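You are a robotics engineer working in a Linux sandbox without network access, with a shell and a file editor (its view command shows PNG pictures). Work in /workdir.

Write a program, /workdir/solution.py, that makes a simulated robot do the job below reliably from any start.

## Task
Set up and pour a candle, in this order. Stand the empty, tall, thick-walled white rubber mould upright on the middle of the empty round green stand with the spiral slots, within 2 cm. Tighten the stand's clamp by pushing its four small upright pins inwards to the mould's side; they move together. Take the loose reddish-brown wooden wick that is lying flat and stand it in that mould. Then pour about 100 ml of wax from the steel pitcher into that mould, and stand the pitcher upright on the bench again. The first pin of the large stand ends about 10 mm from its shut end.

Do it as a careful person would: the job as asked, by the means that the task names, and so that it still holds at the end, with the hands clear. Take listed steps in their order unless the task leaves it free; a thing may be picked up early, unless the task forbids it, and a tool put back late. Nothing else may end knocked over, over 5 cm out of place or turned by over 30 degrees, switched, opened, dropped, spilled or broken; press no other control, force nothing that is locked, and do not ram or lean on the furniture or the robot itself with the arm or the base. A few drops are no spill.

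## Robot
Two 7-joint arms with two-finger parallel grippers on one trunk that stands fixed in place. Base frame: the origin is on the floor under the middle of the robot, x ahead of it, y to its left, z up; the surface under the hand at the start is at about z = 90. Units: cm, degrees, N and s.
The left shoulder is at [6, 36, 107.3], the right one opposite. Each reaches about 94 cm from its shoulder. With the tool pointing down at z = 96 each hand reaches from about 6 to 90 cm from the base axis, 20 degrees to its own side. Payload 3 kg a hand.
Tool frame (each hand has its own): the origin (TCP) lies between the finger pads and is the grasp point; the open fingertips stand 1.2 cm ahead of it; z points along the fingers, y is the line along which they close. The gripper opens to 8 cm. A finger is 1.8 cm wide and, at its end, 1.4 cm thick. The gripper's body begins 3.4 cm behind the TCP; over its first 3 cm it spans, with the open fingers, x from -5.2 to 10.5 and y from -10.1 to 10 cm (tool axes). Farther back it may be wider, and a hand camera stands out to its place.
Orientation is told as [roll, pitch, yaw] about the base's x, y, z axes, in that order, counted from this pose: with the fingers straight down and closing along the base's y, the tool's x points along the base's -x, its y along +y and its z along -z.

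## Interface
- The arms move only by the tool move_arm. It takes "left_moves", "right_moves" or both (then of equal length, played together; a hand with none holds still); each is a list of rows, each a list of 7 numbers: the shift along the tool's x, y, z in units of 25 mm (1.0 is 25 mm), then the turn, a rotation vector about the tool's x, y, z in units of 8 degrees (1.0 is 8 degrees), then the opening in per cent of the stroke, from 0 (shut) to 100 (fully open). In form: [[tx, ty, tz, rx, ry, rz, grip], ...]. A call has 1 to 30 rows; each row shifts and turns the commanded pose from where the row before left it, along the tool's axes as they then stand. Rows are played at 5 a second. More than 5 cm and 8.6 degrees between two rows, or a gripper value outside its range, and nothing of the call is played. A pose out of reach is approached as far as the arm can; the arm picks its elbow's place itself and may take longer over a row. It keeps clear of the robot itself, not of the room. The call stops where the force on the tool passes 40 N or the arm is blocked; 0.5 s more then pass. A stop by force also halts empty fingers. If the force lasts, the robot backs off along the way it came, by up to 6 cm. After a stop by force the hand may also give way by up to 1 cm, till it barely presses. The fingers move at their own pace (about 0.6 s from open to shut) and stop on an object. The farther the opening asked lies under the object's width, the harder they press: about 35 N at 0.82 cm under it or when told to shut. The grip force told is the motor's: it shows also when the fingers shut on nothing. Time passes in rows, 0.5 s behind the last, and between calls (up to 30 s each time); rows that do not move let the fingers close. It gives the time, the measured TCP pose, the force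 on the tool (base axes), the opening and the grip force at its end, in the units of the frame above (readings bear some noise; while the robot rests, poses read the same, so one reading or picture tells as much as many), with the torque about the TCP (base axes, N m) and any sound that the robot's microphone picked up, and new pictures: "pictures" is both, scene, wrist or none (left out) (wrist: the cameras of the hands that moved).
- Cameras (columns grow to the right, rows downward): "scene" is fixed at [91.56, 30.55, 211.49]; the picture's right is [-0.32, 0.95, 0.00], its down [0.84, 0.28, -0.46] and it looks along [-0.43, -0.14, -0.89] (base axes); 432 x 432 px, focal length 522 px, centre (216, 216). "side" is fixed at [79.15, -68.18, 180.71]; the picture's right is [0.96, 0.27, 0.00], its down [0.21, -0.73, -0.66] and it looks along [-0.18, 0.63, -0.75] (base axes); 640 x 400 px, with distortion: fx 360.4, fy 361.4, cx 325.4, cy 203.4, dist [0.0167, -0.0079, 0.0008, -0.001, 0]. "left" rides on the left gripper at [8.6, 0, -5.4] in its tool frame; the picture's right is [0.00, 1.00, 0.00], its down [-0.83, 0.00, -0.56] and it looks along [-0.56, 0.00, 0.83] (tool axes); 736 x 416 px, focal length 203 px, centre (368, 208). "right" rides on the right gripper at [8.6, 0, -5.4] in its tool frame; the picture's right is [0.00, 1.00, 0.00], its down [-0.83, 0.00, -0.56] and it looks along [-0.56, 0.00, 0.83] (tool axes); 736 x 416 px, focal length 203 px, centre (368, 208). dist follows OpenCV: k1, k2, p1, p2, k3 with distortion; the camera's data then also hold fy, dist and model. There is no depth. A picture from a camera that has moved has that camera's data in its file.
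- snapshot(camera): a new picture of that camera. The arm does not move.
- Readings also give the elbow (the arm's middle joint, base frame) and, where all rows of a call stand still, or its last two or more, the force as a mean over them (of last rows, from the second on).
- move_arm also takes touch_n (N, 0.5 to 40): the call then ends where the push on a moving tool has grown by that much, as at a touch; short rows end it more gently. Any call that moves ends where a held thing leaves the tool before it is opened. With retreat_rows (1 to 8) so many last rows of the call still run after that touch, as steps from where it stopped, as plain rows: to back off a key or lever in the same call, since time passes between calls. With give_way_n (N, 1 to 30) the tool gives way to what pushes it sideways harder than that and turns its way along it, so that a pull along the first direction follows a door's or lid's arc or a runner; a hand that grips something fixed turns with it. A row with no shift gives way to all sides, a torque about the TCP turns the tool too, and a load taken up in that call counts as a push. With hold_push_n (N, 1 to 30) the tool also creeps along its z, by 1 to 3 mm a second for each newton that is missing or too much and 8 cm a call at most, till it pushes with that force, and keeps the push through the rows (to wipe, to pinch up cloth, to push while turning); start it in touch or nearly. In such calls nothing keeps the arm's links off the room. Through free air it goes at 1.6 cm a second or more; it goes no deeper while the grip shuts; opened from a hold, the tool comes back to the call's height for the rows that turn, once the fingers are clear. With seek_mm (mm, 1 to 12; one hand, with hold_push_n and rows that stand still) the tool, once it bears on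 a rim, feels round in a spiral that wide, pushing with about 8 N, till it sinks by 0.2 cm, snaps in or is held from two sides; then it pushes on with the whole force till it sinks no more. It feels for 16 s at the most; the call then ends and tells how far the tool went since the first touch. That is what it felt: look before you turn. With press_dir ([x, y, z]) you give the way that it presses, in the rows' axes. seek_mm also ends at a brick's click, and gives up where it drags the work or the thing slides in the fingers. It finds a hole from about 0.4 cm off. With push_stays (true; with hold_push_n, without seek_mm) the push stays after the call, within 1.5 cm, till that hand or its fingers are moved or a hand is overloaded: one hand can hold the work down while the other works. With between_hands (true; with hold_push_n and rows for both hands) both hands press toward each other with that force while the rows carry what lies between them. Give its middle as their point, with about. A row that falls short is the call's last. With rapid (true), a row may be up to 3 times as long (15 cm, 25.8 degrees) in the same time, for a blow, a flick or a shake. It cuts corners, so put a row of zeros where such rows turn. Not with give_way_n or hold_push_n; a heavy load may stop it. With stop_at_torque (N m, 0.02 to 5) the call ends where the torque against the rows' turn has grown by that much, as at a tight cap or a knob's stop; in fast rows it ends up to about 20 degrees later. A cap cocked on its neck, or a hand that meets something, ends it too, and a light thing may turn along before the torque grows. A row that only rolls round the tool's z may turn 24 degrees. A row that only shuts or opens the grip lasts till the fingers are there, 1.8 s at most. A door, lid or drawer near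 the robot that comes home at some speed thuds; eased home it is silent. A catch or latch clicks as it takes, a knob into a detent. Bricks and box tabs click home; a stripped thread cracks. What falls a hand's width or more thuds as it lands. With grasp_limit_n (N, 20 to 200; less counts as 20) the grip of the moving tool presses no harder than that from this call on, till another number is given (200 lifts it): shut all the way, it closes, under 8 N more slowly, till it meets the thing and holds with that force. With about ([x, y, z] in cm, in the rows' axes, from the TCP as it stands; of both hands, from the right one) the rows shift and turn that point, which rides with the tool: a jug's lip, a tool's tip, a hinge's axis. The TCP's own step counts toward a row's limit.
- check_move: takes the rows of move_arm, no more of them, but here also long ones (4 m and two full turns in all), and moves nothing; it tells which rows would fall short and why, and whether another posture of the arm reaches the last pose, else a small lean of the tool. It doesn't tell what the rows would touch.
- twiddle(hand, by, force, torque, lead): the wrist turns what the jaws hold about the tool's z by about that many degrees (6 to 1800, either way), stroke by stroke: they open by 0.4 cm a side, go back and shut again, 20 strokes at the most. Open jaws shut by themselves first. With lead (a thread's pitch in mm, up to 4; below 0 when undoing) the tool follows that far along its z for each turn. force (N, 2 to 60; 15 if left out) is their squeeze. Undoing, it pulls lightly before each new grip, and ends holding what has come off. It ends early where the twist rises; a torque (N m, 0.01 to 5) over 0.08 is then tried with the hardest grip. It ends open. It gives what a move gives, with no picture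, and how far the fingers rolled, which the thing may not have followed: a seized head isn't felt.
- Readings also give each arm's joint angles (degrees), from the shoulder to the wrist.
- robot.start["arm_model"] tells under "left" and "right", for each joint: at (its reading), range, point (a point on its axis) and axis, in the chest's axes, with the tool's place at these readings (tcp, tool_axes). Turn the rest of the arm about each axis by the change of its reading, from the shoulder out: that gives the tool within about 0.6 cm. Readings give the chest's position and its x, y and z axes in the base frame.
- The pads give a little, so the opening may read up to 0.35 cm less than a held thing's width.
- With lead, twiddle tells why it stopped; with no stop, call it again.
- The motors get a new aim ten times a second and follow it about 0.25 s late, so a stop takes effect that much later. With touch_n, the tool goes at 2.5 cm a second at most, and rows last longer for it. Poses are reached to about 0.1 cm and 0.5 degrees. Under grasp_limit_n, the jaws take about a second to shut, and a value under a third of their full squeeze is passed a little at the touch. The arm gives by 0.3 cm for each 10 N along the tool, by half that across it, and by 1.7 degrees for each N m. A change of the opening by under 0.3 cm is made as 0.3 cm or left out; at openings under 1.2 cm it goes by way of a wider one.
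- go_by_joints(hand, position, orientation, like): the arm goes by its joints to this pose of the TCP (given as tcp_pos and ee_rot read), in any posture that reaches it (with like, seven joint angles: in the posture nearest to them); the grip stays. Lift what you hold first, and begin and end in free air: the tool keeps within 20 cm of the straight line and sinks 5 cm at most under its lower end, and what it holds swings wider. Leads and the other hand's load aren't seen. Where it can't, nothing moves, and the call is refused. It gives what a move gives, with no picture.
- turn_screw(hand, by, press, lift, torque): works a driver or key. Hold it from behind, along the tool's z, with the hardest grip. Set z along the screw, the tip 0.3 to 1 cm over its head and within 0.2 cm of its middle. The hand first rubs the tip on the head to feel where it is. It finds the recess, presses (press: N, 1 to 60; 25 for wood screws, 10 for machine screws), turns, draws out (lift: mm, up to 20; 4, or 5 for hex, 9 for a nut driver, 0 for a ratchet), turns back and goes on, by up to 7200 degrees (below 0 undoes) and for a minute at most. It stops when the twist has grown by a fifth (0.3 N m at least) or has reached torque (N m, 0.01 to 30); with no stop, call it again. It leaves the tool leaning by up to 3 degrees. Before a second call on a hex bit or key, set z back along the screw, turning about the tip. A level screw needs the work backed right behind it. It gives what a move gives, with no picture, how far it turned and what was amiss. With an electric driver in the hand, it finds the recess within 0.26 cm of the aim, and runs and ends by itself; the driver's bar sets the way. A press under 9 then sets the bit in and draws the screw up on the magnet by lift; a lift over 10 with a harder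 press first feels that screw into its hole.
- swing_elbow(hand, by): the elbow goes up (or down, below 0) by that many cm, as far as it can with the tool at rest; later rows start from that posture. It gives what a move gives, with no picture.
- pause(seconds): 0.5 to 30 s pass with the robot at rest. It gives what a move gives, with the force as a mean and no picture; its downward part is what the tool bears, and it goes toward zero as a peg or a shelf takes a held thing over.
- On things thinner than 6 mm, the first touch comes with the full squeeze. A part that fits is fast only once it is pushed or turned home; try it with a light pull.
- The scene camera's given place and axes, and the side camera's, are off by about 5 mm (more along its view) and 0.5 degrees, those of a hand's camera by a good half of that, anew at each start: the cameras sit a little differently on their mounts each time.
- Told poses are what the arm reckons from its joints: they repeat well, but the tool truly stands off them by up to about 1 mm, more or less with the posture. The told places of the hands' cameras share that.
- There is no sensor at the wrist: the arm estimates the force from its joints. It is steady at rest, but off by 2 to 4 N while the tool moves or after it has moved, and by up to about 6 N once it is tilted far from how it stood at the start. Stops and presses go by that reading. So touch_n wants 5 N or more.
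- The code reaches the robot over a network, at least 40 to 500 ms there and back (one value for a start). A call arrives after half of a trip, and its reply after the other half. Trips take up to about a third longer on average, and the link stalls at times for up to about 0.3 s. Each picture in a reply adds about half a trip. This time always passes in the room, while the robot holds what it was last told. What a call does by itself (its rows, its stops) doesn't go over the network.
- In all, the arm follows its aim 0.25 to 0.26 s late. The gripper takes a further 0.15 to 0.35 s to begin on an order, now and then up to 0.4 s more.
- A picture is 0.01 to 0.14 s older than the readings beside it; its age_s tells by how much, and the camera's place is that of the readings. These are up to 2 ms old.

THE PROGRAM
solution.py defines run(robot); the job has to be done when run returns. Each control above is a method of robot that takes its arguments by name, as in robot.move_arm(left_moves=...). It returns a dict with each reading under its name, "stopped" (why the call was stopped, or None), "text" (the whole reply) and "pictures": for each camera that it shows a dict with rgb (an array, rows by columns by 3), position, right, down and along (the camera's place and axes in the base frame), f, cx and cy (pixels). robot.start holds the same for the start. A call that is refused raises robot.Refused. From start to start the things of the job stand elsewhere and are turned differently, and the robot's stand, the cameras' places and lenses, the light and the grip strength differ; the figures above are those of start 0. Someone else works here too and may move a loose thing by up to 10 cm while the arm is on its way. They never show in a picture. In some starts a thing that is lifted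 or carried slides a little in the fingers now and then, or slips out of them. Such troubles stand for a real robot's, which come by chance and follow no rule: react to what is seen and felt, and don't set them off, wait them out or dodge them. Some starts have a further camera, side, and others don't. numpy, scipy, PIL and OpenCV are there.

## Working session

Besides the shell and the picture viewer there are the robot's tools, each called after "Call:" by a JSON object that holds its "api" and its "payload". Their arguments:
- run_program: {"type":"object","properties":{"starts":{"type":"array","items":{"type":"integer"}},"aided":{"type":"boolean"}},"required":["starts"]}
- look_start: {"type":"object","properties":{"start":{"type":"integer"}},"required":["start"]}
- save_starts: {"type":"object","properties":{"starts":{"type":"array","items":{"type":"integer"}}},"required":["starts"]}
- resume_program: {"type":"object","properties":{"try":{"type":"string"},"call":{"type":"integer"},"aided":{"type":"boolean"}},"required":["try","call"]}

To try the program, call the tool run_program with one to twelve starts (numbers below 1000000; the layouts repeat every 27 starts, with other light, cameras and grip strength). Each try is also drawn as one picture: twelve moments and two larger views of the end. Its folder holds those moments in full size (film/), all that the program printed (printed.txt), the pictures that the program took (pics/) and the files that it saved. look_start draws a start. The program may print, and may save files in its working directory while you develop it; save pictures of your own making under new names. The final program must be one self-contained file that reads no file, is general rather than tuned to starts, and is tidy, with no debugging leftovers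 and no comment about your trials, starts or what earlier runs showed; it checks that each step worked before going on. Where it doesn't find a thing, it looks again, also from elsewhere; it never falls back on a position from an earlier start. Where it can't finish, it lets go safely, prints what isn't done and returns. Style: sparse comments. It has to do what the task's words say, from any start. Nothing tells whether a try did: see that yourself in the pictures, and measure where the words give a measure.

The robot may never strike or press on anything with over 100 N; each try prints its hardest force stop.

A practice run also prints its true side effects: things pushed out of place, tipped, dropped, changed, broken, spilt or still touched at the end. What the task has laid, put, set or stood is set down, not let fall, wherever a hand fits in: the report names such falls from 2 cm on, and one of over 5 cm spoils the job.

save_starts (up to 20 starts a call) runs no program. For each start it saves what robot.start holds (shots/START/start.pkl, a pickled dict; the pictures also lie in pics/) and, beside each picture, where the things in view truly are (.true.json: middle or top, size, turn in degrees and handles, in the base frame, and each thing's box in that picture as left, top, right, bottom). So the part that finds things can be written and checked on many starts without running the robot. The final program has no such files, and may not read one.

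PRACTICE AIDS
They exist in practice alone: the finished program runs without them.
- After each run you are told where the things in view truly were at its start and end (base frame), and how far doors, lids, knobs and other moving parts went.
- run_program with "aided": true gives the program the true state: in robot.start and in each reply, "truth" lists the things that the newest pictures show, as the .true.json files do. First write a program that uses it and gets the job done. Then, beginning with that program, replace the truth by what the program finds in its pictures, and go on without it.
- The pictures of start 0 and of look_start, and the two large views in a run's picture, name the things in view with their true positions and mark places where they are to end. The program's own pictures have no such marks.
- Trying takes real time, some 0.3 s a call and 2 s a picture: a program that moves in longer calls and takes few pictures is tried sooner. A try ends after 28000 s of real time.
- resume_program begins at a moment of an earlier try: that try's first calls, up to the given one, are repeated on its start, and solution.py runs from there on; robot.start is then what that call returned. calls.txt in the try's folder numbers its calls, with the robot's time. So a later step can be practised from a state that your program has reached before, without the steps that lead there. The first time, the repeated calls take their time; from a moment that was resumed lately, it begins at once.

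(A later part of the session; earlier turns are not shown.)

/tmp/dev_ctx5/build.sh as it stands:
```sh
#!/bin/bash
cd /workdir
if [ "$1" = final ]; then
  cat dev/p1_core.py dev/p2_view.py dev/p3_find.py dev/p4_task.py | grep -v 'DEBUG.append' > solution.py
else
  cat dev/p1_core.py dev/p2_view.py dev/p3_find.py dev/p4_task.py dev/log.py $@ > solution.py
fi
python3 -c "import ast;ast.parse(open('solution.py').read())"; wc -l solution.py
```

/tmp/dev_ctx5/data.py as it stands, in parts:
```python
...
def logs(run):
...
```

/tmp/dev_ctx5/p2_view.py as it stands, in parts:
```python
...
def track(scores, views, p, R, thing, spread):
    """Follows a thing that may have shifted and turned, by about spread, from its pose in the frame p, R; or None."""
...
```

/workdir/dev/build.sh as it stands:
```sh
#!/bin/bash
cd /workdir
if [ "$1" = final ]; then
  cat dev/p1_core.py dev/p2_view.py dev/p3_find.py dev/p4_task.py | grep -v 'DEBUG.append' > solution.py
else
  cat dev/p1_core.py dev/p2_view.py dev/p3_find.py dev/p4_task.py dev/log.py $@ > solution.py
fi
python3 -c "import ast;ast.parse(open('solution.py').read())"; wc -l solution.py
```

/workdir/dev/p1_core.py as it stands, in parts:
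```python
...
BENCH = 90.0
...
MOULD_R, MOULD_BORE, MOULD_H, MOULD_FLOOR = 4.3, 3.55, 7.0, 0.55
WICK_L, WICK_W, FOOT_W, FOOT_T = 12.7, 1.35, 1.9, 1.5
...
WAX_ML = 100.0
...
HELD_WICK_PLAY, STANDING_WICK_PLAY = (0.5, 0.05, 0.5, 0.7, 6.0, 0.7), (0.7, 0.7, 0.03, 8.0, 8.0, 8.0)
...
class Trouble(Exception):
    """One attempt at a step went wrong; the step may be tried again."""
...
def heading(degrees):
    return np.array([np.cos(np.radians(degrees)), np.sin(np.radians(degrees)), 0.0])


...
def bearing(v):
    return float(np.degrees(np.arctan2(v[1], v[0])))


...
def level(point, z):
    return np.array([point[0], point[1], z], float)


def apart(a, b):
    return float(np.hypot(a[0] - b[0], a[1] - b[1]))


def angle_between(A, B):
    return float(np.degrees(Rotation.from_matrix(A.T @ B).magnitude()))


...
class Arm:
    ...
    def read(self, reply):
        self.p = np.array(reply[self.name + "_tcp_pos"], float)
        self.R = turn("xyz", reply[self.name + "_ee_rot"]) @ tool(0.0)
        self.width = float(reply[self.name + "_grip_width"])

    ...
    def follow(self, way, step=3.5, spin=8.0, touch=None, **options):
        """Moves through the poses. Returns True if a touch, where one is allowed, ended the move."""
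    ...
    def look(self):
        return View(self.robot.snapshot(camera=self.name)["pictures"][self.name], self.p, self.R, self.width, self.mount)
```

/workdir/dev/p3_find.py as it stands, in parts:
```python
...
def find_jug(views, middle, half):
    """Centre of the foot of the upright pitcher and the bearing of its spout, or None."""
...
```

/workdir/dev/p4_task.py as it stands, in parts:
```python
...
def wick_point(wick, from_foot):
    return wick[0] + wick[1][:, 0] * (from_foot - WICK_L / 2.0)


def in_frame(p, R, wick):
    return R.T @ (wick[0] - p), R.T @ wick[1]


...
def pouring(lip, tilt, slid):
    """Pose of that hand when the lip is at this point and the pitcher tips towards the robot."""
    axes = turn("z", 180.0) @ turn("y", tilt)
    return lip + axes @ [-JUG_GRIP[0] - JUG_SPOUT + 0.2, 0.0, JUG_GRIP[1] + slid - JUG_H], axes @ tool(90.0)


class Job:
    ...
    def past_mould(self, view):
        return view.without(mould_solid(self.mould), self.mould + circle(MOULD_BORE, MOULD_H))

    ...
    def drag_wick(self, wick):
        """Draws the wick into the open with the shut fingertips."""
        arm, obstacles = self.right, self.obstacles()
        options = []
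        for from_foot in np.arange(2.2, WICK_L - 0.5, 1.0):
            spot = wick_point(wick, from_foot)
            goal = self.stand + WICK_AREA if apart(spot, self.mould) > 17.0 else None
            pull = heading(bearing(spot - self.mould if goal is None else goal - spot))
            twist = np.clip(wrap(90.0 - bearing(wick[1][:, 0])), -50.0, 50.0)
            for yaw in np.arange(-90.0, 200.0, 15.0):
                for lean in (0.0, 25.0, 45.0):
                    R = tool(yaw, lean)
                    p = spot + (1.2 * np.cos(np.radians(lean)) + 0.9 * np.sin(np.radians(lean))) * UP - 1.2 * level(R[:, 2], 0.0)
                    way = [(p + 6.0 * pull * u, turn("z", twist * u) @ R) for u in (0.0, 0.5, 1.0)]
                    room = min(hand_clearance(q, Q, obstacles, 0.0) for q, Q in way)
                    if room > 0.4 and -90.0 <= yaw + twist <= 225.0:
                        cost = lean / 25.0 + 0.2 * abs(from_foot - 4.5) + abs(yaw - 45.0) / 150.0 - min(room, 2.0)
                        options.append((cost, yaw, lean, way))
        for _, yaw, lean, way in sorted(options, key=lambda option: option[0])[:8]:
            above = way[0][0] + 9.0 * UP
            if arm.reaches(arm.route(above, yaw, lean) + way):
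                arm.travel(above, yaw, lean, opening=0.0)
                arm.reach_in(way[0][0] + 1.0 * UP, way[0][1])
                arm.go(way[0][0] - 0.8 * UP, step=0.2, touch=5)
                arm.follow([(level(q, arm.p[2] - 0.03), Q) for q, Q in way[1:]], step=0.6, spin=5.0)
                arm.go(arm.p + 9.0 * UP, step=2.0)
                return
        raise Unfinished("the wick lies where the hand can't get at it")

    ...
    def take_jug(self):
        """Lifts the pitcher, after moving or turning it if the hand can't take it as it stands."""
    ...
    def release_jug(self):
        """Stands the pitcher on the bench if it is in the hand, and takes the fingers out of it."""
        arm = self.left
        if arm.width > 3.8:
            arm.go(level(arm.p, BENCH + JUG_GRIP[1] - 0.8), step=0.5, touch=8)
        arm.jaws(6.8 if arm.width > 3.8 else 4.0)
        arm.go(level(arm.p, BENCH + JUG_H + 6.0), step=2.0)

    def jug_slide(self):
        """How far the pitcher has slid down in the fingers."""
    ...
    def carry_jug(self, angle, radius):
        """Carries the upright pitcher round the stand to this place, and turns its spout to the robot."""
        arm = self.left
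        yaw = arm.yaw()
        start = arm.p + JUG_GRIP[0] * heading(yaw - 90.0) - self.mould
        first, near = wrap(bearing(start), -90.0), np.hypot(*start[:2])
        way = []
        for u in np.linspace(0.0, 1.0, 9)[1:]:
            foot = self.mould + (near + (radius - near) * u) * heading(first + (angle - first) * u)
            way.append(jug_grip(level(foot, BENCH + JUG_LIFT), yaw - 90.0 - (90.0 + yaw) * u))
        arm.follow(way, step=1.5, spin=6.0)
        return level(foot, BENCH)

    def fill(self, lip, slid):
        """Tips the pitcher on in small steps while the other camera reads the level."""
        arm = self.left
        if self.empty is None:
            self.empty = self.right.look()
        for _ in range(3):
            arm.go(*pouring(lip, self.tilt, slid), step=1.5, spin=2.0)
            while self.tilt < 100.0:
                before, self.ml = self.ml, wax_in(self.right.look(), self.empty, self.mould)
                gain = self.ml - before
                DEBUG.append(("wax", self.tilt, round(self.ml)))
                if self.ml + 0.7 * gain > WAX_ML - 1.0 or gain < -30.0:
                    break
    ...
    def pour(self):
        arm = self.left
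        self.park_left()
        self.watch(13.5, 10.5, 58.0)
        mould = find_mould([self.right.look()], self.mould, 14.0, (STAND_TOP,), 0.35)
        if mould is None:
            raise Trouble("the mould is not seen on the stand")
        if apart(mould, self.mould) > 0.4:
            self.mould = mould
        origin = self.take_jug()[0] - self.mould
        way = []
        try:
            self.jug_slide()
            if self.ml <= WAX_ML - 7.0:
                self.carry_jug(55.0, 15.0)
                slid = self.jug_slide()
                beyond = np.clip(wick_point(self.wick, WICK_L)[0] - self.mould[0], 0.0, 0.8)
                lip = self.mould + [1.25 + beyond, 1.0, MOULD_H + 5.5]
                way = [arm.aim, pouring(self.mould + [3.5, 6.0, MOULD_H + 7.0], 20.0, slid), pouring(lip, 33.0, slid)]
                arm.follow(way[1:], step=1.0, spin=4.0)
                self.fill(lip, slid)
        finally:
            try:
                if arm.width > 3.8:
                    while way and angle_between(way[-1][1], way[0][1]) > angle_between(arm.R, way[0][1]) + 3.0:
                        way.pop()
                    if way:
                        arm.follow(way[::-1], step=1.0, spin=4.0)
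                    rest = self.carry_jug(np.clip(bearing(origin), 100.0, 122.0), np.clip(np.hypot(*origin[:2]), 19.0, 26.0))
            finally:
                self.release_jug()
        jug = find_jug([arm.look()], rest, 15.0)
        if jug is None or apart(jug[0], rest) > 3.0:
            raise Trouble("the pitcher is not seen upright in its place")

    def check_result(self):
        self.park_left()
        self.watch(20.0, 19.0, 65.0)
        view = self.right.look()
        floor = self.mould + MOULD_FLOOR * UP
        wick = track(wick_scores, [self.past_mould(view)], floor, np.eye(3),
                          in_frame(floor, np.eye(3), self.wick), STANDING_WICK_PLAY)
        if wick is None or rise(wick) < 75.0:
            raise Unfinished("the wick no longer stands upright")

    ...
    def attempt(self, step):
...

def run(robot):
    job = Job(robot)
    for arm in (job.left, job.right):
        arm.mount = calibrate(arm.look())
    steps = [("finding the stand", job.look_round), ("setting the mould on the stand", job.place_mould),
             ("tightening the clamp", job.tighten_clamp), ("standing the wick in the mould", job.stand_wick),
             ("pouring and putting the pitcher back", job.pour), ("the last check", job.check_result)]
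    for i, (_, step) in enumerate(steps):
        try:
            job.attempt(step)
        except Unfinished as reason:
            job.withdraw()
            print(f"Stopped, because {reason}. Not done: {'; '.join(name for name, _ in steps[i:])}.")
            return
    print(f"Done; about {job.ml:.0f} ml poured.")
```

```bash
cd /workdir; for s in 29 30 31; do echo == $s; cut -c1-200 runs/029_start$s/dev.txt | grep -E 'FAULT|PRINT|NEAR|jaws|stop|track' | head -70; done
```

```text
== 29
[10] jaws right 200 0.9 34.1
[13] stop right _ff [55.0, 6.23, 96.55] [-0.3, 0.4, -2.2]  5 (right hand): the force on the tool changed by as much as was asked; the 
PRINT hand_over [44.9, 2.3, 90.4] [0.0, 1.0, -0.05] true ([45.0, 2.4, 90.4], 0.0, 93)
[19] jaws right 20 1.34 19.6
[21] track wic [-0.33, -0.01, -0.11, -0.12, 0.26, -0.29] 0.65
[21] jaws left 200 0.03 34.0
[23] track wic [-0.01, -0.02, 0.43, 0.1, 0.51, -0.08] 0.65
[23] stop left _ff [54.94, 10.6, 104.23] [0.8, -1.7, 2.7]  7 (left hand): the force on the tool changed by as much as was asked; the c
[25] track wic [0.04, -0.08, 0.01, -0.41, 0.11, 0.17] 0.61
[29] track jug [0.2, -0.06, -0.2, -0.53, 0.26, 0.66] 0.76
[29] jaws left 200 4.48 33.8
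[29] stop left _ff [52.16, 26.11, 99.15] [0.1, -2.4, -1.2]  9 (left hand): the force on the tool changed by as much as was asked; the c
[29] jaws left 200 0.42 34.2
FAULT near (100, 15, 100) ([52.1, 24.6, 96.0], 102.0, 0)
[31] jaws left 200 0.45 33.9
PRINT drew [51.76, 25.71, 90.0] 103.96736629126826 -> [50.52, 31.58, 90.0] ([51.1, 30.6, 96.0], 102.0, 0)
[33] track jug [-0.0, 0.16, -0.23, -0.27, 0.85, -0.96] 0.72
[33] jaws left 200 4.48 34.4
[34] track jug [-0.11, 0.01, 0.46, 0.51, 4.49, -0.49] 0.76
[35] track jug [0.07, 0.04, 0.39, 2.19, 3.47, -0.08] 0.76
[65] stop left _ff [57.18, 31.73, 99.02] [0.2, -2.4, 1.3]  9 (left hand): the force on the tool changed by as much as was asked; the c
[67] track wic [0.14, 0.47, -0.01, 0.43, -0.66, 2.14] 0.77
PRINT Done; about 100 ml poured.
== 30
[8] jaws right 200 0.88 45.2
[11] stop right _ff [60.01, 1.12, 96.49] [-0.2, -0.7, 0.4]  5 (right hand): the force on the tool changed by as much as was asked; the 
PRINT hand_over [50.0, -2.8, 90.4] [-0.0, 1.0, -0.05] true ([50.0, -2.6, 90.4], 0.0, 93)
[17] jaws right 20 1.36 17.9
[19] track wic [-0.18, 0.02, -0.02, -0.08, 0.38, -0.08] 0.57
[19] jaws left 200 0.0 45.3
[21] track wic [-0.07, -0.05, -0.14, -0.29, -0.24, 0.12] 0.54
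[21] stop left _ff [59.87, 5.45, 104.08] [-1.4, 0.3, 3.2]  7 (left hand): the force on the tool changed by as much as was asked; the c
[23] track wic [-0.17, -0.17, -0.01, -0.25, 0.45, 1.09] 0.53
[27] track jug [0.17, 0.08, -0.05, -0.18, -0.41, -1.71] 0.77
[27] jaws left 200 4.48 44.8
[27] stop left _ff [46.74, 14.36, 99.1] [-0.6, -1.3, -0.9]  9 (left hand): the force on the tool changed by as much as was asked; the c
[27] jaws left 200 0.4 44.8
FAULT near (140, 14.5, 125) ([48.8, 14.0, 96.0], 129.0, 0)
[29] jaws left 200 0.4 44.8
PRINT drew [48.02, 14.91, 90.0] 128.27793316337488 -> [45.48, 20.34, 90.0] ([45.6, 19.1, 96.0], 127.0, 0)
[32] track jug [-0.35, 0.15, -0.22, -0.02, 1.94, 0.5] 0.7
[32] jaws left 200 4.44 44.7
[33] track jug [-0.16, 0.06, 0.42, 0.34, 4.06, -0.97] 0.75
[34] track jug [0.09, 0.09, 0.35, 2.21, 2.77, -1.19] 0.76
[58] stop left _ff [55.26, 23.23, 99.1] [-0.2, -1.2, -2.3]  9 (left hand): the force on the tool changed by as much as was asked; the c
[60] track wic [0.08, -0.04, 0.0, -1.44, -0.58, -1.71] 0.78
PRINT Done; about 100 ml poured.
== 31
[8] jaws right 200 0.9 34.0
[11] stop right _ff [49.94, 6.23, 96.56] [-1.6, -1.0, -1.6]  4 (right hand): the force on the tool changed by as much as was asked; the 
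PRINT hand_over [40.0, 2.3, 90.4] [-0.01, 1.0, -0.05] true ([40.0, 2.4, 90.4], 0.0, 93)
[17] jaws right 20 1.36 19.6
[19] track wic [-0.24, -0.04, -0.02, -0.47, 0.36, -0.16] 0.65
[19] jaws left 200 0.03 33.1
[21] track wic [-0.07, -0.02, 0.34, 0.06, 0.13, 0.05] 0.54
[21] stop left _ff [50.01, 10.42, 104.18] [-0.6, -1.2, -0.8]  7 (left hand): the force on the tool changed by as much as was asked; the c
[23] track wic [0.32, -0.02, -0.01, -0.04, -1.63, 0.72] 0.56
[27] track jug [-0.04, -0.11, -0.03, -0.46, 0.04, 0.69] 0.78
[27] jaws left 200 4.5 33.7
[27] stop left _ff [47.3, 25.81, 99.05] [-0.4, -2.2, -3.4]  8 (left hand): the force on the tool changed by as much as was asked; the c
[27] jaws left 200 0.43 33.7
FAULT near (100, 15, 100) ([47.1, 24.6, 96.0], 104.0, 0)
[29] jaws left 200 0.47 34.5
PRINT drew [46.89, 25.74, 90.0] 105.79692223542952 -> [45.69, 31.62, 90.0] ([46.2, 30.8, 96.0], 105.0, 0)
[32] track jug [0.05, -0.06, -0.05, -0.44, -0.19, -0.96] 0.78
[32] jaws left 200 4.5 33.8
[33] track jug [0.05, 0.15, 0.31, 2.16, 2.36, -0.18] 0.75
[34] track jug [0.03, 0.07, 0.41, 1.99, 3.44, 0.4] 0.78
[59] stop left _ff [52.26, 31.99, 99.31] [-2.1, -1.7, -3.4]  9 (left hand): the force on the tool changed by as much as was asked; the c
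[61] track wic [-0.26, -0.26, 0.0, -2.5, 1.39, 1.82] 0.78
PRINT Done; about 100 ml poured.
```

```bash
cd /workdir; python3 - <<'E'
def sub(f,a,b):
    s=open(f).read(); assert s.count(a)==1,(f,a,s.count(a)); open(f,'w').write(s.replace(a,b))
P4='dev/p4_task.py'
s=open(P4).read()
a=s.index('        origin = self.take_jug()[0] - self.mould'); b=s.index('    def check_result')
s=s[:a]+'''        origin = self.take_jug()[0] - self.mould
        angle, radius = np.clip(bearing(origin), 100.0, 122.0), np.clip(np.hypot(*origin[:2]), 19.0, 26.0)
        way = []
        try:
            self.jug_slide()
            if self.ml <= WAX_ML - 7.0:
                self.carry_jug(55.0, 15.0)
                slid = self.jug_slide()
                beyond = np.clip(wick_point(self.wick, WICK_L)[0] - self.mould[0], 0.0, 0.8)
                lip = self.mould + [1.25 + beyond, 1.0, MOULD_H + 5.5]
                way = [arm.aim, pouring(self.mould + [3.5, 6.0, MOULD_H + 7.0], 20.0, slid), pouring(lip, 33.0, slid)]
                arm.follow(way[1:], step=1.0, spin=4.0)
                self.fill(lip, slid)
        finally:
            self.put_jug_back(way, angle, radius)
        rest = self.mould + radius * heading(angle)
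        jug = find_jug([arm.look()], rest, 15.0)
        if jug is None or apart(jug[0], rest) > 3.0:
            raise Trouble("the pitcher is not seen upright in its place")

'''+s[b:]
s=s.replace('''        arm.follow(way, step=1.5, spin=6.0)
        return level(foot, BENCH)
''','''        arm.follow(way, step=1.5, spin=6.0)

    def put_jug_back(self, way, angle, radius):
        """Rights the pitcher along as much of this way as it has come, and stands it beside the stand."""
        arm = self.left
        try:
            if arm.width > 3.8:
                while way and angle_between(way[-1][1], way[0][1]) > angle_between(arm.R, way[0][1]) + 3.0:
                    way = way[:-1]
                if way:
                    arm.follow(way[::-1], step=1.0, spin=4.0)
                self.carry_jug(angle, radius)
        finally:
            self.release_jug()
''')
s=s.replace('''        wick = track(wick_scores, [self.past_mould(view)], floor, np.eye(3),
                          in_frame(floor, np.eye(3), self.wick), STANDING_WICK_PLAY)
''','''        wick = in_frame(floor, np.eye(3), self.wick)
        wick = track(wick_scores, [self.past_mould(view)], floor, np.eye(3), wick, STANDING_WICK_PLAY)
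''')
open(P4,'w').write(s)
E
cat > /tmp/cfg.py <<'E'
FAULTS=dict(wick_right=2, wick_left=3); CHANCE=dict(wick_right=0.35); SEED=0; SKIP=("tighten_clamp","pour","check_result")
E
dev/build.sh /tmp/cfg.py dev/fault.py
```

```text
1431 solution.py
```

Call:
{"api": "run_program", "payload": {"starts": [21,32,33], "aided": true}}

```text
start 21: the program ran to its end; ended at 413 s after 241 calls; force stops 0; side effects: none; picture: runs/030_start21/film.png
truly, at the start (base frame, cm): spare candle mould middle [66.7, -26.4, 93.5], turned -86.0 degrees; large centring stand top [55.0, 0.0, 91.5], turned -95.0 degrees; first pin of the large stand middle [55.0, -5.6, 91.9], slid to -0.5 (shut -0.6, open 1.9); spare wooden wick middle [45.0, -7.6, 90.4], turned 0.0 degrees; steel pouring pitcher middle [38.2, 35.3, 96.0], turned 100.0 degrees; bench casting area top [73.5, 0.0, 90.0], turned -90.0 degrees; third pin of the large stand middle [55.0, 5.6, 91.9], slid to -0.5 (shut -0.6, open 1.9); second pin of the large stand middle [60.6, 0.0, 91.9], slid to -0.5 (shut -0.6, open 1.9); small flat lid mould middle [72.3, 12.0, 90.5], turned -90.0 degrees; small candle middle [78.8, 19.7, 93.3], turned 10.0 degrees; large stand spiral plate middle [55.0, -0.1, 91.2], turned to -14.0 degrees (shut -14.0, open 51.0); large centring stand middle [55.0, 0.0, 90.4], turned -90.0 degrees; fourth pin of the large stand middle [49.4, 0.0, 91.9], slid to -0.5 (shut -0.6, open 1.9); flat pot lid middle [71.8, 0.5, 90.3], turned -90.0 degrees; knobbed disc casting middle [80.6, 3.2, 92.2], turned -65.0 degrees; thank-you card middle [65.5, 27.5, 90.0], turned -96.0 degrees
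truly, at the end (base frame, cm): spare candle mould middle [55.0, 0.0, 95.0], turned 2.0 degrees; large centring stand top [55.0, 0.0, 91.5], turned -95.0 degrees; first pin of the large stand middle [55.0, -5.6, 91.9], slid to -0.5 (shut -0.6, open 1.9); spare wooden wick middle [55.0, 0.0, 98.5], turned 180.0 degrees; steel pouring pitcher middle [38.2, 35.3, 96.0], turned 100.0 degrees; bench casting area top [73.5, 0.0, 90.0], turned -90.0 degrees; fourth pin of the large stand middle [49.4, 0.1, 91.9], slid to -0.5 (shut -0.6, open 1.9); large stand spiral plate middle [55.1, -0.1, 91.2], turned to -14.0 degrees (shut -14.0, open 51.0); third pin of the large stand middle [55.1, 5.7, 91.9], slid to -0.5 (shut -0.6, open 1.9); second pin of the large stand middle [60.7, 0.0, 91.9], slid to -0.5 (shut -0.6, open 1.9); large centring stand middle [55.0, 0.0, 90.4], turned -90.0 degrees; flat pot lid middle [71.8, 0.5, 90.3], turned -90.0 degrees; flat disc casting middle [75.2, -10.9, 91.2], turned -90.0 degrees; large flat lid mould middle [75.2, -10.9, 90.7], turned -90.0 degrees; small flat lid mould middle [72.3, 12.0, 90.5], turned -90.0 degrees; knobbed disc casting middle [80.6, 3.2, 92.2], turned -65.0 degrees
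truly, parts that move: first pin of the large stand slides from -6 (shut) to 19 (open) mm: -5 at the start, -5 to -5 on the way, -5 at the end; third pin of the large stand slides from -6 (shut) to 19 (open) mm: -5 at the start, -5 to -5 on the way, -5 at the end; second pin of the large stand slides from -6 (shut) to 19 (open) mm: -5 at the start, -5 to -5 on the way, -5 at the end; large stand spiral plate turns from -14 (shut) to 51 (open) degrees: -14 at the start, -14 to -14 on the way, -14 at the end; fourth pin of the large stand slides from -6 (shut) to 19 (open) mm: -5 at the start, -5 to -5 on the way, -5 at the end; ink pad lid turns from 0 (shut) to 180 (open) degrees: 180 at the start, 180 to 180 on the way, 180 at the end; vibrator switch turns from 0 (shut) to 50 (open) degrees: -0 at the start, -0 to -0 on the way, -0 at the end; vibrating plate slides from -2 (shut) to 5 (open) mm: 0 at the start, 0 to 0 on the way, 0 at the end
Done; about 0 ml poured.

start 32: the program ran to its end; ended at 449 s after 287 calls; force stops 0; side effects: none; picture: runs/030_start32/film.png
truly, at the start (base frame, cm): spare candle mould middle [57.1, -11.6, 93.5], turned 177.0 degrees; large centring stand top [55.0, 5.0, 91.5], turned -95.0 degrees; first pin of the large stand middle [55.0, -0.7, 91.9], slid to -0.5 (shut -0.6, open 1.9); spare wooden wick middle [45.0, -2.6, 90.4], turned 0.0 degrees; steel pouring pitcher middle [50.7, 42.7, 96.0], turned 3.0 degrees; bench casting area top [73.5, 5.0, 90.0], turned -90.0 degrees; third pin of the large stand middle [55.0, 10.6, 91.9], slid to -0.5 (shut -0.6, open 1.9); second pin of the large stand middle [60.6, 4.9, 91.9], slid to -0.5 (shut -0.6, open 1.9); small flat lid mould middle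 [72.3, 17.0, 90.5], turned -90.0 degrees; small candle middle [78.8, 24.7, 93.3], turned 10.0 degrees; thank-you card middle [65.5, 32.5, 90.0], turned -96.0 degrees; large stand spiral plate middle [55.0, 4.9, 91.2], turned to -14.0 degrees (shut -14.0, open 51.0); fourth pin of the large stand middle [49.4, 5.0, 91.9], slid to -0.5 (shut -0.6, open 1.9); large centring stand middle [55.0, 5.0, 90.4], turned -90.0 degrees; flat pot lid middle [71.8, 5.5, 90.3], turned -90.0 degrees; knobbed disc casting middle [80.6, 8.2, 92.2], turned -66.0 degrees
truly, at the end (base frame, cm): spare candle mould middle [55.0, 5.0, 95.0], turned -94.0 degrees; large centring stand top [55.0, 5.0, 91.5], turned -95.0 degrees; first pin of the large stand middle [55.0, -0.6, 91.9], slid to -0.5 (shut -0.6, open 1.9); spare wooden wick middle [42.2, -1.2, 90.4], turned -85.0 degrees; steel pouring pitcher middle [50.7, 42.7, 96.0], turned 3.0 degrees; bench casting area top [73.5, 5.0, 90.0], turned -90.0 degrees; fourth pin of the large stand middle [49.4, 5.1, 91.9], slid to -0.5 (shut -0.6, open 1.9); large stand spiral plate middle [55.1, 5.0, 91.2], turned to -14.0 degrees (shut -14.0, open 51.0); large centring stand middle [55.0, 5.0, 90.4], turned -90.0 degrees; third pin of the large stand middle [55.1, 10.7, 91.9], slid to -0.5 (shut -0.6, open 1.9); second pin of the large stand middle [60.7, 5.0, 91.9], slid to -0.5 (shut -0.6, open 1.9); ink pad middle [64.9, 45.5, 90.7], turned -90.0 degrees; thank-you card middle [65.5, 32.5, 90.0], turned -96.0 degrees; ink pad lid middle [72.2, 45.5, 90.3], turned to 180.0 degrees (shut 0.0, open 180.0); small candle middle [78.8, 24.7, 93.3], turned 10.0 degrees; gift box lid middle [67.5, 61.0, 91.0], turned -87.0 degrees
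truly, parts that move: first pin of the large stand slides from -6 (shut) to 19 (open) mm: -5 at the start, -5 to -5 on the way, -5 at the end; third pin of the large stand slides from -6 (shut) to 19 (open) mm: -5 at the start, -5 to -5 on the way, -5 at the end; second pin of the large stand slides from -6 (shut) to 19 (open) mm: -5 at the start, -5 to -5 on the way, -5 at the end; large stand spiral plate turns from -14 (shut) to 51 (open) degrees: -14 at the start, -14 to -13.9 on the way, -14 at the end; fourth pin of the large stand slides from -6 (shut) to 19 (open) mm: -5 at the start, -5 to -5 on the way, -5 at the end; ink pad lid turns from 0 (shut) to 180 (open) degrees: 180 at the start, 180 to 180 on the way, 180 at the end; vibrating plate slides from -2 (shut) to 5 (open) mm: 0 at the start, 0 to 0 on the way, 0 at the end; vibrator switch turns from 0 (shut) to 50 (open) degrees: -0 at the start, -0 to -0 on the way, -0 at the end
Stopped, because the wick could not be brought into the open. Not done: standing the wick in the mould; pouring and putting the pitcher back; the last check.

start 33: the program ran to its end; ended at 434 s after 261 calls; force stops 0; side effects: spare wick was dropped, not set down; picture: runs/030_start33/film.png
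truly, at the start (base frame, cm): spare candle mould middle [52.7, -14.5, 93.5], turned -174.0 degrees; large centring stand top [50.0, 5.0, 91.5], turned -95.0 degrees; first pin of the large stand middle [50.0, -0.7, 91.9], slid to -0.5 (shut -0.6, open 1.9); spare wooden wick middle [40.0, -2.6, 90.4], turned 0.0 degrees; steel pouring pitcher middle [49.1, 23.5, 96.0], turned 93.0 degrees; bench casting area top [68.5, 5.0, 90.0], turned -90.0 degrees; small candle middle [73.8, 24.7, 93.3], turned 10.0 degrees; thank-you card middle [60.5, 32.5, 90.0], turned -96.0 degrees; flat disc casting middle [70.2, -5.9, 91.2], turned -90.0 degrees; wick bar middle [84.5, 28.4, 98.7], turned -91.0 degrees; large flat lid mould middle [70.2, -5.9, 90.7], turned -90.0 degrees; large finned lid mould middle [79.3, -16.7, 92.0], turned -98.0 degrees; small flat lid mould middle [67.3, 17.0, 90.5], turned -90.0 degrees; ink pad middle [59.9, 45.5, 90.7], turned -90.0 degrees; wooden wick middle [84.5, 28.4, 98.4], turned -91.0 degrees; third pin of the large stand middle [50.0, 10.6, 91.9], slid to -0.5 (shut -0.6, open 1.9)
truly, at the end (base frame, cm): spare candle mould middle [50.1, 5.0, 95.0], turned -87.0 degrees; large centring stand top [50.0, 5.1, 91.5], turned -95.0 degrees; first pin of the large stand middle [50.0, -0.6, 91.9], slid to -0.5 (shut -0.6, open 1.9); spare wooden wick middle [50.0, 5.0, 98.4], turned 0.0 degrees; steel pouring pitcher middle [49.1, 23.5, 96.0], turned 93.0 degrees; bench casting area top [68.5, 5.0, 90.0], turned -90.0 degrees; second pin of the large stand middle [55.7, 5.0, 91.9], slid to -0.5 (shut -0.6, open 1.9); large stand spiral plate middle [50.1, 5.0, 91.2], turned to -14.0 degrees (shut -14.0, open 51.0); third pin of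 the large stand middle [50.1, 10.7, 91.9], slid to -0.5 (shut -0.6, open 1.9); fourth pin of the large stand middle [44.4, 5.1, 91.9], slid to -0.5 (shut -0.6, open 1.9); large centring stand middle [50.0, 5.1, 90.4], turned -90.0 degrees; flat pot lid middle [66.8, 5.5, 90.3], turned -90.0 degrees; flat disc casting middle [70.2, -5.9, 91.2], turned -90.0 degrees; large flat lid mould middle [70.2, -5.9, 90.7], turned -90.0 degrees; small flat lid mould middle [67.3, 17.0, 90.5], turned -90.0 degrees; knobbed disc casting middle [75.6, 8.2, 92.2], turned -66.0 degrees
truly, parts that move: first pin of the large stand slides from -6 (shut) to 19 (open) mm: -5 at the start, -5 to -5 on the way, -5 at the end; third pin of the large stand slides from -6 (shut) to 19 (open) mm: -5 at the start, -5 to -5 on the way, -5 at the end; ink pad lid turns from 0 (shut) to 180 (open) degrees: 180 at the start, 180 to 180 on the way, 180 at the end; second pin of the large stand slides from -6 (shut) to 19 (open) mm: -5 at the start, -5 to -5 on the way, -5 at the end; large stand spiral plate turns from -14 (shut) to 51 (open) degrees: -14 at the start, -14 to -14 on the way, -14 at the end; fourth pin of the large stand slides from -6 (shut) to 19 (open) mm: -5 at the start, -5 to -5 on the way, -5 at the end; vibrating plate slides from -2 (shut) to 5 (open) mm: 0 at the start, 0 to 0 on the way, 0 at the end; vibrator switch turns from 0 (shut) to 50 (open) degrees: -0 at the start, -0 to -0 on the way, -0 at the end
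Done; about 0 ml poured.
```

```bash
cd /workdir; for s in 21 32 33; do echo == $s; cut -c1-170 runs/030_start$s/dev.txt | grep -E 'FAULT|PRINT|NEAR|jaws|stop' | tail -n +3 | head -60; done
```

```text
== 21
PRINT hand_over [45.0, -7.9, 90.4] [0.01, 1.0, -0.05] true ([45.0, -7.6, 90.4], 0.0, 93)
[15] jaws right 20 1.36 18.0
[17] jaws left 200 0.05 23.2
FAULT wick_left 8/14 ([51.1, -11.7, 96.4], -1.0, 0) width 0.0
PRINT again: the wick is not in the left hand
PRINT take_by_tip [51.2, -11.8, 96.5] [0.01, 0.0, 1.0] true ([51.1, -11.7, 96.3], -1.0, 0)
[23] jaws left 20 0.05 22.9
[23] jaws left 200 0.05 21.6
FAULT wick_left 6/13 ([50.6, -11.8, 96.4], -1.0, 1) width 0.0
PRINT again: the wick is not in the left hand
PRINT take_by_tip [50.8, -11.9, 96.4] [-0.0, -0.0, 1.0] true ([50.8, -11.8, 96.3], -1.0, 0)
[29] jaws left 20 0.09 2.3
[29] jaws left 200 0.05 23.3
FAULT wick_left 8/14 ([47.2, -1.9, 90.4], -168.0, 93) width 0.0
PRINT again: the wick is not in the left hand
PRINT drag_wick [47.2, -2.0, 90.4] [-0.22, 0.98, -0.05] true ([47.2, -1.9, 90.4], -168.0, 93)
[36] stop right _ff [47.26, -6.25, 92.19] [-1.8, -0.1, 1.5]  7 (right hand): the force on the tool changed by as much as was asked; the 
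PRINT drag_wick [46.7, -2.7, 90.5] [-0.17, 0.98, -0.05] true ([46.8, -2.7, 90.4], -171.0, 93)
[41] stop right _ff [47.46, -6.82, 92.03] [-1.0, 1.2, 1.8]  8 (right hand): the force on the tool changed by as much as was asked; the 
PRINT hand_over [43.1, -6.5, 90.4] [-0.03, 1.0, -0.04] true ([43.2, -6.4, 90.4], -179.0, 93)
[46] jaws right 20 1.34 18.9
FAULT wick_right 1/3 ([42.6, -6.4, 90.4], 179.0, 93) width 0.0
[46] stop right _ff [51.05, -15.95, 91.24] [-1.1, 1.3, -0.4]  8 (right hand): the force on the tool changed by as much as was asked; the 
PRINT again: injected slip
PRINT hand_over [42.5, -6.5, 90.4] [0.02, 1.0, -0.04] true ([42.6, -6.4, 90.4], 179.0, 93)
[51] jaws right 20 1.38 19.4
[53] jaws left 200 0.03 23.0
[55] stop left _ff [54.89, -0.09, 104.19] [-0.8, 0.4, 1.3]  7 (left hand): the force on the tool changed by as much as was asked; the c
PRINT Done; about 0 ml poured.
== 32
PRINT hand_over [45.0, -2.7, 90.4] [0.01, 1.0, -0.05] true ([45.0, -2.6, 90.4], 0.0, 93)
[15] jaws right 20 1.35 20.7
FAULT wick_right 5/11 ([48.0, -5.7, 90.4], -1.0, 93) width 0.0
[15] stop right _ff [51.13, -11.03, 91.22] [0.5, 0.9, 0.4]  25 (right hand): the force on the tool changed by as much as was asked; the
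PRINT again: injected slip
PRINT hand_over [47.6, -5.8, 90.4] [0.08, 0.99, -0.07] true ([47.6, -5.7, 90.4], -4.0, 93)
[20] jaws right 20 1.35 21.0
FAULT wick_right 2/3 ([47.5, -5.6, 90.4], -4.0, 93) width 0.0
[20] stop right _ff [51.11, -10.99, 91.23] [-0.8, 0.3, 1.7]  9 (right hand): the force on the tool changed by as much as was asked; the 
PRINT again: injected slip
PRINT hand_over [47.5, -5.7, 90.4] [0.08, 0.99, -0.08] true ([47.5, -5.6, 90.4], -4.0, 93)
[25] jaws right 20 1.35 20.6
[27] jaws left 200 0.06 20.9
FAULT wick_left 12/16 ([53.4, -0.4, 97.8], 0.0, 0) width 0.0
PRINT again: the wick is not in the left hand
PRINT take_by_tip [53.4, -0.8, 97.3] [-0.03, -0.06, 1.0] true ([53.4, -0.4, 97.8], 0.0, 0)
[33] jaws left 20 0.06 21.1
[33] jaws left 200 0.06 20.6
FAULT wick_left 11/16 ([53.3, -1.1, 97.8], -4.0, 0) width 0.0
PRINT again: the wick is not in the left hand
PRINT take_by_tip [53.2, -1.1, 97.1] [-0.0, -0.01, 1.0] true ([53.3, -1.1, 97.8], -4.0, 0)
[39] jaws left 20 0.06 21.0
[39] jaws left 200 0.06 21.3
FAULT wick_left 5/8 ([42.8, -0.8, 90.4], -84.0, 93) width 0.0
PRINT again: the wick is not in the left hand
PRINT drag_wick [42.8, -0.8, 90.5] [-0.99, -0.11, -0.05] true ([42.8, -0.8, 90.4], -84.0, 93)
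[46] stop right _ff [43.96, -0.77, 91.8] [1.2, 1.0, 1.7]  8 (right hand): the force on the tool changed by as much as was asked; the 
PRINT drag_wick [42.7, -1.0, 90.5] [-0.99, -0.1, -0.06] true ([42.6, -0.9, 90.4], -84.0, 93)
[51] stop right _ff [43.87, -0.85, 91.76] [0.7, 1.7, 2.1]  8 (right hand): the force on the tool changed by as much as was asked; the 
PRINT drag_wick [42.6, -1.1, 90.5] [-0.99, -0.1, -0.05] true ([42.5, -1.0, 90.4], -84.0, 93)
[56] stop right _ff [43.81, -0.98, 91.8] [-0.5, 0.1, 1.3]  8 (right hand): the force on the tool changed by as much as was asked; the 
PRINT drag_wick [42.5, -1.1, 90.5] [-0.99, -0.09, -0.06] true ([42.4, -1.1, 90.4], -85.0, 93)
[61] stop right _ff [44.63, -0.9, 91.83] [-1.9, 1.8, 1.4]  8 (right hand): the force on the tool changed by as much as was asked; the 
PRINT drag_wick [42.4, -1.1, 90.5] [-0.99, -0.09, -0.05] true ([42.4, -1.0, 90.4], -85.0, 93)
[66] stop right _ff [44.6, -0.96, 91.81] [-0.6, 0.9, 1.1]  8 (right hand): the force on the tool changed by as much as was asked; the 
PRINT Stopped, because the wick could not be brought into the open. Not done: standing the wick in the mould; pouring and putting the pitcher back; the last check.
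== 33
[12] stop right _ff [49.97, 1.23, 96.54] [1.1, -0.6, -0.8]  4 (right hand): the force on the tool changed by as much as was asked; the 
PRINT hand_over [40.0, -2.7, 90.4] [0.0, 1.0, -0.05] true ([40.0, -2.6, 90.4], 0.0, 93)
[16] jaws right 20 1.35 19.3
[18] jaws left 200 0.04 25.2
FAULT wick_left 7/16 ([44.7, -2.0, 91.3], 17.0, 85) width 0.0
PRINT again: the wick is not in the left hand
PRINT hand_over [44.7, -2.1, 91.3] [-0.29, 0.95, 0.08] true ([44.7, -2.0, 91.3], 17.0, 85)
[25] jaws right 20 1.38 19.3
FAULT wick_right 1/3 ([44.6, -2.0, 90.4], 26.0, 93) width 0.0
[25] stop right _ff [46.13, -10.91, 91.22] [1.3, -0.2, 1.5]  9 (right hand): the force on the tool changed by as much as was asked; the 
PRINT again: injected slip
PRINT hand_over [44.6, -2.0, 90.4] [-0.44, 0.9, -0.05] true ([44.6, -2.0, 90.4], 26.0, 93)
[30] jaws right 20 1.35 20.1
[32] jaws left 200 0.04 24.3
FAULT wick_left 3/14 ([45.9, -20.7, 90.4], -4.0, 93) width 0.0
PRINT again: the wick is not in the left hand
PRINT hand_over [45.9, -20.7, 90.4] [-0.06, -1.0, -0.06] true ([45.9, -20.7, 90.4], -4.0, 93)
[39] jaws right 20 1.35 15.9
[41] jaws left 200 0.04 25.0
FAULT wick_left 5/16 ([46.4, -20.1, 90.4], -178.0, 93) width 0.0
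PRINT again: the wick is not in the left hand
PRINT hand_over [46.3, -20.2, 90.3] [0.02, -1.0, -0.04] true ([46.4, -20.1, 90.4], -178.0, 93)
[48] jaws right 20 1.35 19.5
FAULT wick_right 2/3 ([46.4, -20.1, 90.4], -179.0, 93) width 0.0
[48] stop right _ff [46.08, -10.97, 91.19] [0.3, -1.7, 1.5]  9 (right hand): the force on the tool changed by as much as was asked; the 
PRINT again: injected slip
PRINT hand_over [46.4, -20.1, 90.3] [0.03, -1.0, -0.05] true ([46.4, -20.1, 90.4], -179.0, 93)
[53] jaws right 20 1.35 19.3
[55] jaws left 200 0.04 24.9
PRINT Done; about 0 ml poured.
```

```bash
cd /workdir; python3 - <<'E'
def sub(f,a,b):
    s=open(f).read(); assert s.count(a)==1,(f,a,s.count(a)); open(f,'w').write(s.replace(a,b))
P4='dev/p4_task.py'
sub(P4,'''                arm.follow([(level(q, arm.p[2] - 0.03), Q) for q, Q in way[1:]], step=0.6, spin=5.0)
''','''                arm.follow([(level(q, arm.p[2]), Q) for q, Q in [way[0]] * 4 + way[1:]], step=0.5, spin=4.0,
                           hold_push_n=7, press_dir=(-arm.R[2]).tolist())
                arm.aim = (arm.p, arm.R)
''')
exec(open('/workdir/dev/env.py').read())
L=logs('runs/030_start32')
m={a:[e for e in L if e['arm']==a][-1]['mount'].tolist() for a in ('left','right')}
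open('/tmp/res.py','w').write(f'''
def run(robot):
    job = Job(robot)
    job.left.mount, job.right.mount = np.array({m['left']}), np.array({m['right']})
    job.stand = job.mould = np.array([55.0, 5.0, 91.5]); job.wick_disturbed = True
    job.attempt(job.stand_wick)
''')
E
cat > /tmp/cfg.py <<'E'
FAULTS={}; CHANCE={}; SEED=0; SKIP=()
E
dev/build.sh /tmp/cfg.py dev/fault.py /tmp/res.py; tail -12 runs/030_start32/calls.txt
```

```text
1439 solution.py
276 429.2 s move_arm
277 429.3 s snapshot
278 430.4 s snapshot
279 430.7 s check_move
280 435.5 s move_arm
281 439.2 s move_arm
282 441.4 s move_arm
283 444.2 s move_arm
284 445.7 s move_arm
285 446.5 s move_arm
286 447.6 s move_arm
287 449.4 s move_arm
```

Call:
{"api": "resume_program", "payload": {"try": "030_start32", "call": 286, "aided": true}}

```text
start 32: the program ran to its end; ended at 551 s after 63 calls; force stops 0; side effects: none; picture: runs/031_start32/film.png
truly, at the start (base frame, cm): spare candle mould middle [57.1, -11.6, 93.5], turned 177.0 degrees; large centring stand top [55.0, 5.0, 91.5], turned -95.0 degrees; first pin of the large stand middle [55.0, -0.7, 91.9], slid to -0.5 (shut -0.6, open 1.9); spare wooden wick middle [45.0, -2.6, 90.4], turned 0.0 degrees; steel pouring pitcher middle [50.7, 42.7, 96.0], turned 3.0 degrees; bench casting area top [73.5, 5.0, 90.0], turned -90.0 degrees; third pin of the large stand middle [55.0, 10.6, 91.9], slid to -0.5 (shut -0.6, open 1.9); second pin of the large stand middle [60.6, 4.9, 91.9], slid to -0.5 (shut -0.6, open 1.9); small flat lid mould middle [72.3, 17.0, 90.5], turned -90.0 degrees; small candle middle [78.8, 24.7, 93.3], turned 10.0 degrees; thank-you card middle [65.5, 32.5, 90.0], turned -96.0 degrees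; large stand spiral plate middle [55.0, 4.9, 91.2], turned to -14.0 degrees (shut -14.0, open 51.0); fourth pin of the large stand middle [49.4, 5.0, 91.9], slid to -0.5 (shut -0.6, open 1.9); large centring stand middle [55.0, 5.0, 90.4], turned -90.0 degrees; flat pot lid middle [71.8, 5.5, 90.3], turned -90.0 degrees; knobbed disc casting middle [80.6, 8.2, 92.2], turned -66.0 degrees
truly, at the end (base frame, cm): spare candle mould middle [55.0, 5.0, 95.0], turned -94.0 degrees; large centring stand top [55.0, 5.0, 91.5], turned -95.0 degrees; first pin of the large stand middle [55.0, -0.6, 91.9], slid to -0.5 (shut -0.6, open 1.9); spare wooden wick middle [55.0, 5.0, 98.4], turned 180.0 degrees; steel pouring pitcher middle [50.7, 42.7, 96.0], turned 3.0 degrees; bench casting area top [73.5, 5.0, 90.0], turned -90.0 degrees; fourth pin of the large stand middle [49.4, 5.1, 91.9], slid to -0.5 (shut -0.6, open 1.9); third pin of the large stand middle [55.1, 10.7, 91.9], slid to -0.5 (shut -0.6, open 1.9); large stand spiral plate middle [55.1, 5.0, 91.2], turned to -14.0 degrees (shut -14.0, open 51.0); second pin of the large stand middle [60.7, 5.0, 91.9], slid to -0.5 (shut -0.6, open 1.9); large centring stand middle [55.0, 5.0, 90.4], turned -90.0 degrees; flat pot lid middle [71.8, 5.5, 90.3], turned -90.0 degrees; flat disc casting middle [75.2, -5.9, 91.2], turned -90.0 degrees; large flat lid mould middle [75.2, -5.9, 90.7], turned -90.0 degrees; small flat lid mould middle [72.3, 17.0, 90.5], turned -90.0 degrees; knobbed disc casting middle [80.6, 8.2, 92.2], turned -66.0 degrees
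truly, parts that move: first pin of the large stand slides from -6 (shut) to 19 (open) mm: -5 at the start, -5 to -5 on the way, -5 at the end; third pin of the large stand slides from -6 (shut) to 19 (open) mm: -5 at the start, -5 to -5 on the way, -5 at the end; second pin of the large stand slides from -6 (shut) to 19 (open) mm: -5 at the start, -5 to -5 on the way, -5 at the end; large stand spiral plate turns from -14 (shut) to 51 (open) degrees: -14 at the start, -14 to -13.9 on the way, -14 at the end; fourth pin of the large stand slides from -6 (shut) to 19 (open) mm: -5 at the start, -5 to -5 on the way, -5 at the end; ink pad lid turns from 0 (shut) to 180 (open) degrees: 180 at the start, 180 to 180 on the way, 180 at the end; vibrating plate slides from -2 (shut) to 5 (open) mm: 0 at the start, 0 to 0 on the way, 0 at the end; vibrator switch turns from 0 (shut) to 50 (open) degrees: -0 at the start, -0 to -0 on the way, -0 at the end
```

```bash
cd /workdir; cut -c1-170 runs/031_start32/dev.txt | grep -E 'FAULT|PRINT|NEAR|jaws|stop' | head -60
```

```text
PRINT drag_wick [42.2, -1.3, 90.5] [-1.0, -0.08, -0.04] true ([42.2, -1.2, 90.4], -85.0, 93)
[5] stop right _ff [44.36, -1.09, 91.82] [-0.5, 0.7, 1.0]  7 (right hand): the force on the tool changed by as much as was asked; the 
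PRINT hand_over [37.9, -4.2, 90.5] [-1.0, 0.03, -0.05] true ([38.0, -4.1, 90.4], -92.0, 94)
[10] jaws right 20 1.35 20.6
[12] jaws left 200 0.03 21.3
[14] stop left _ff [55.0, 5.0, 104.39] [-1.1, -1.9, 0.9]  7 (left hand): the force on the tool changed by as much as was asked; the c
```

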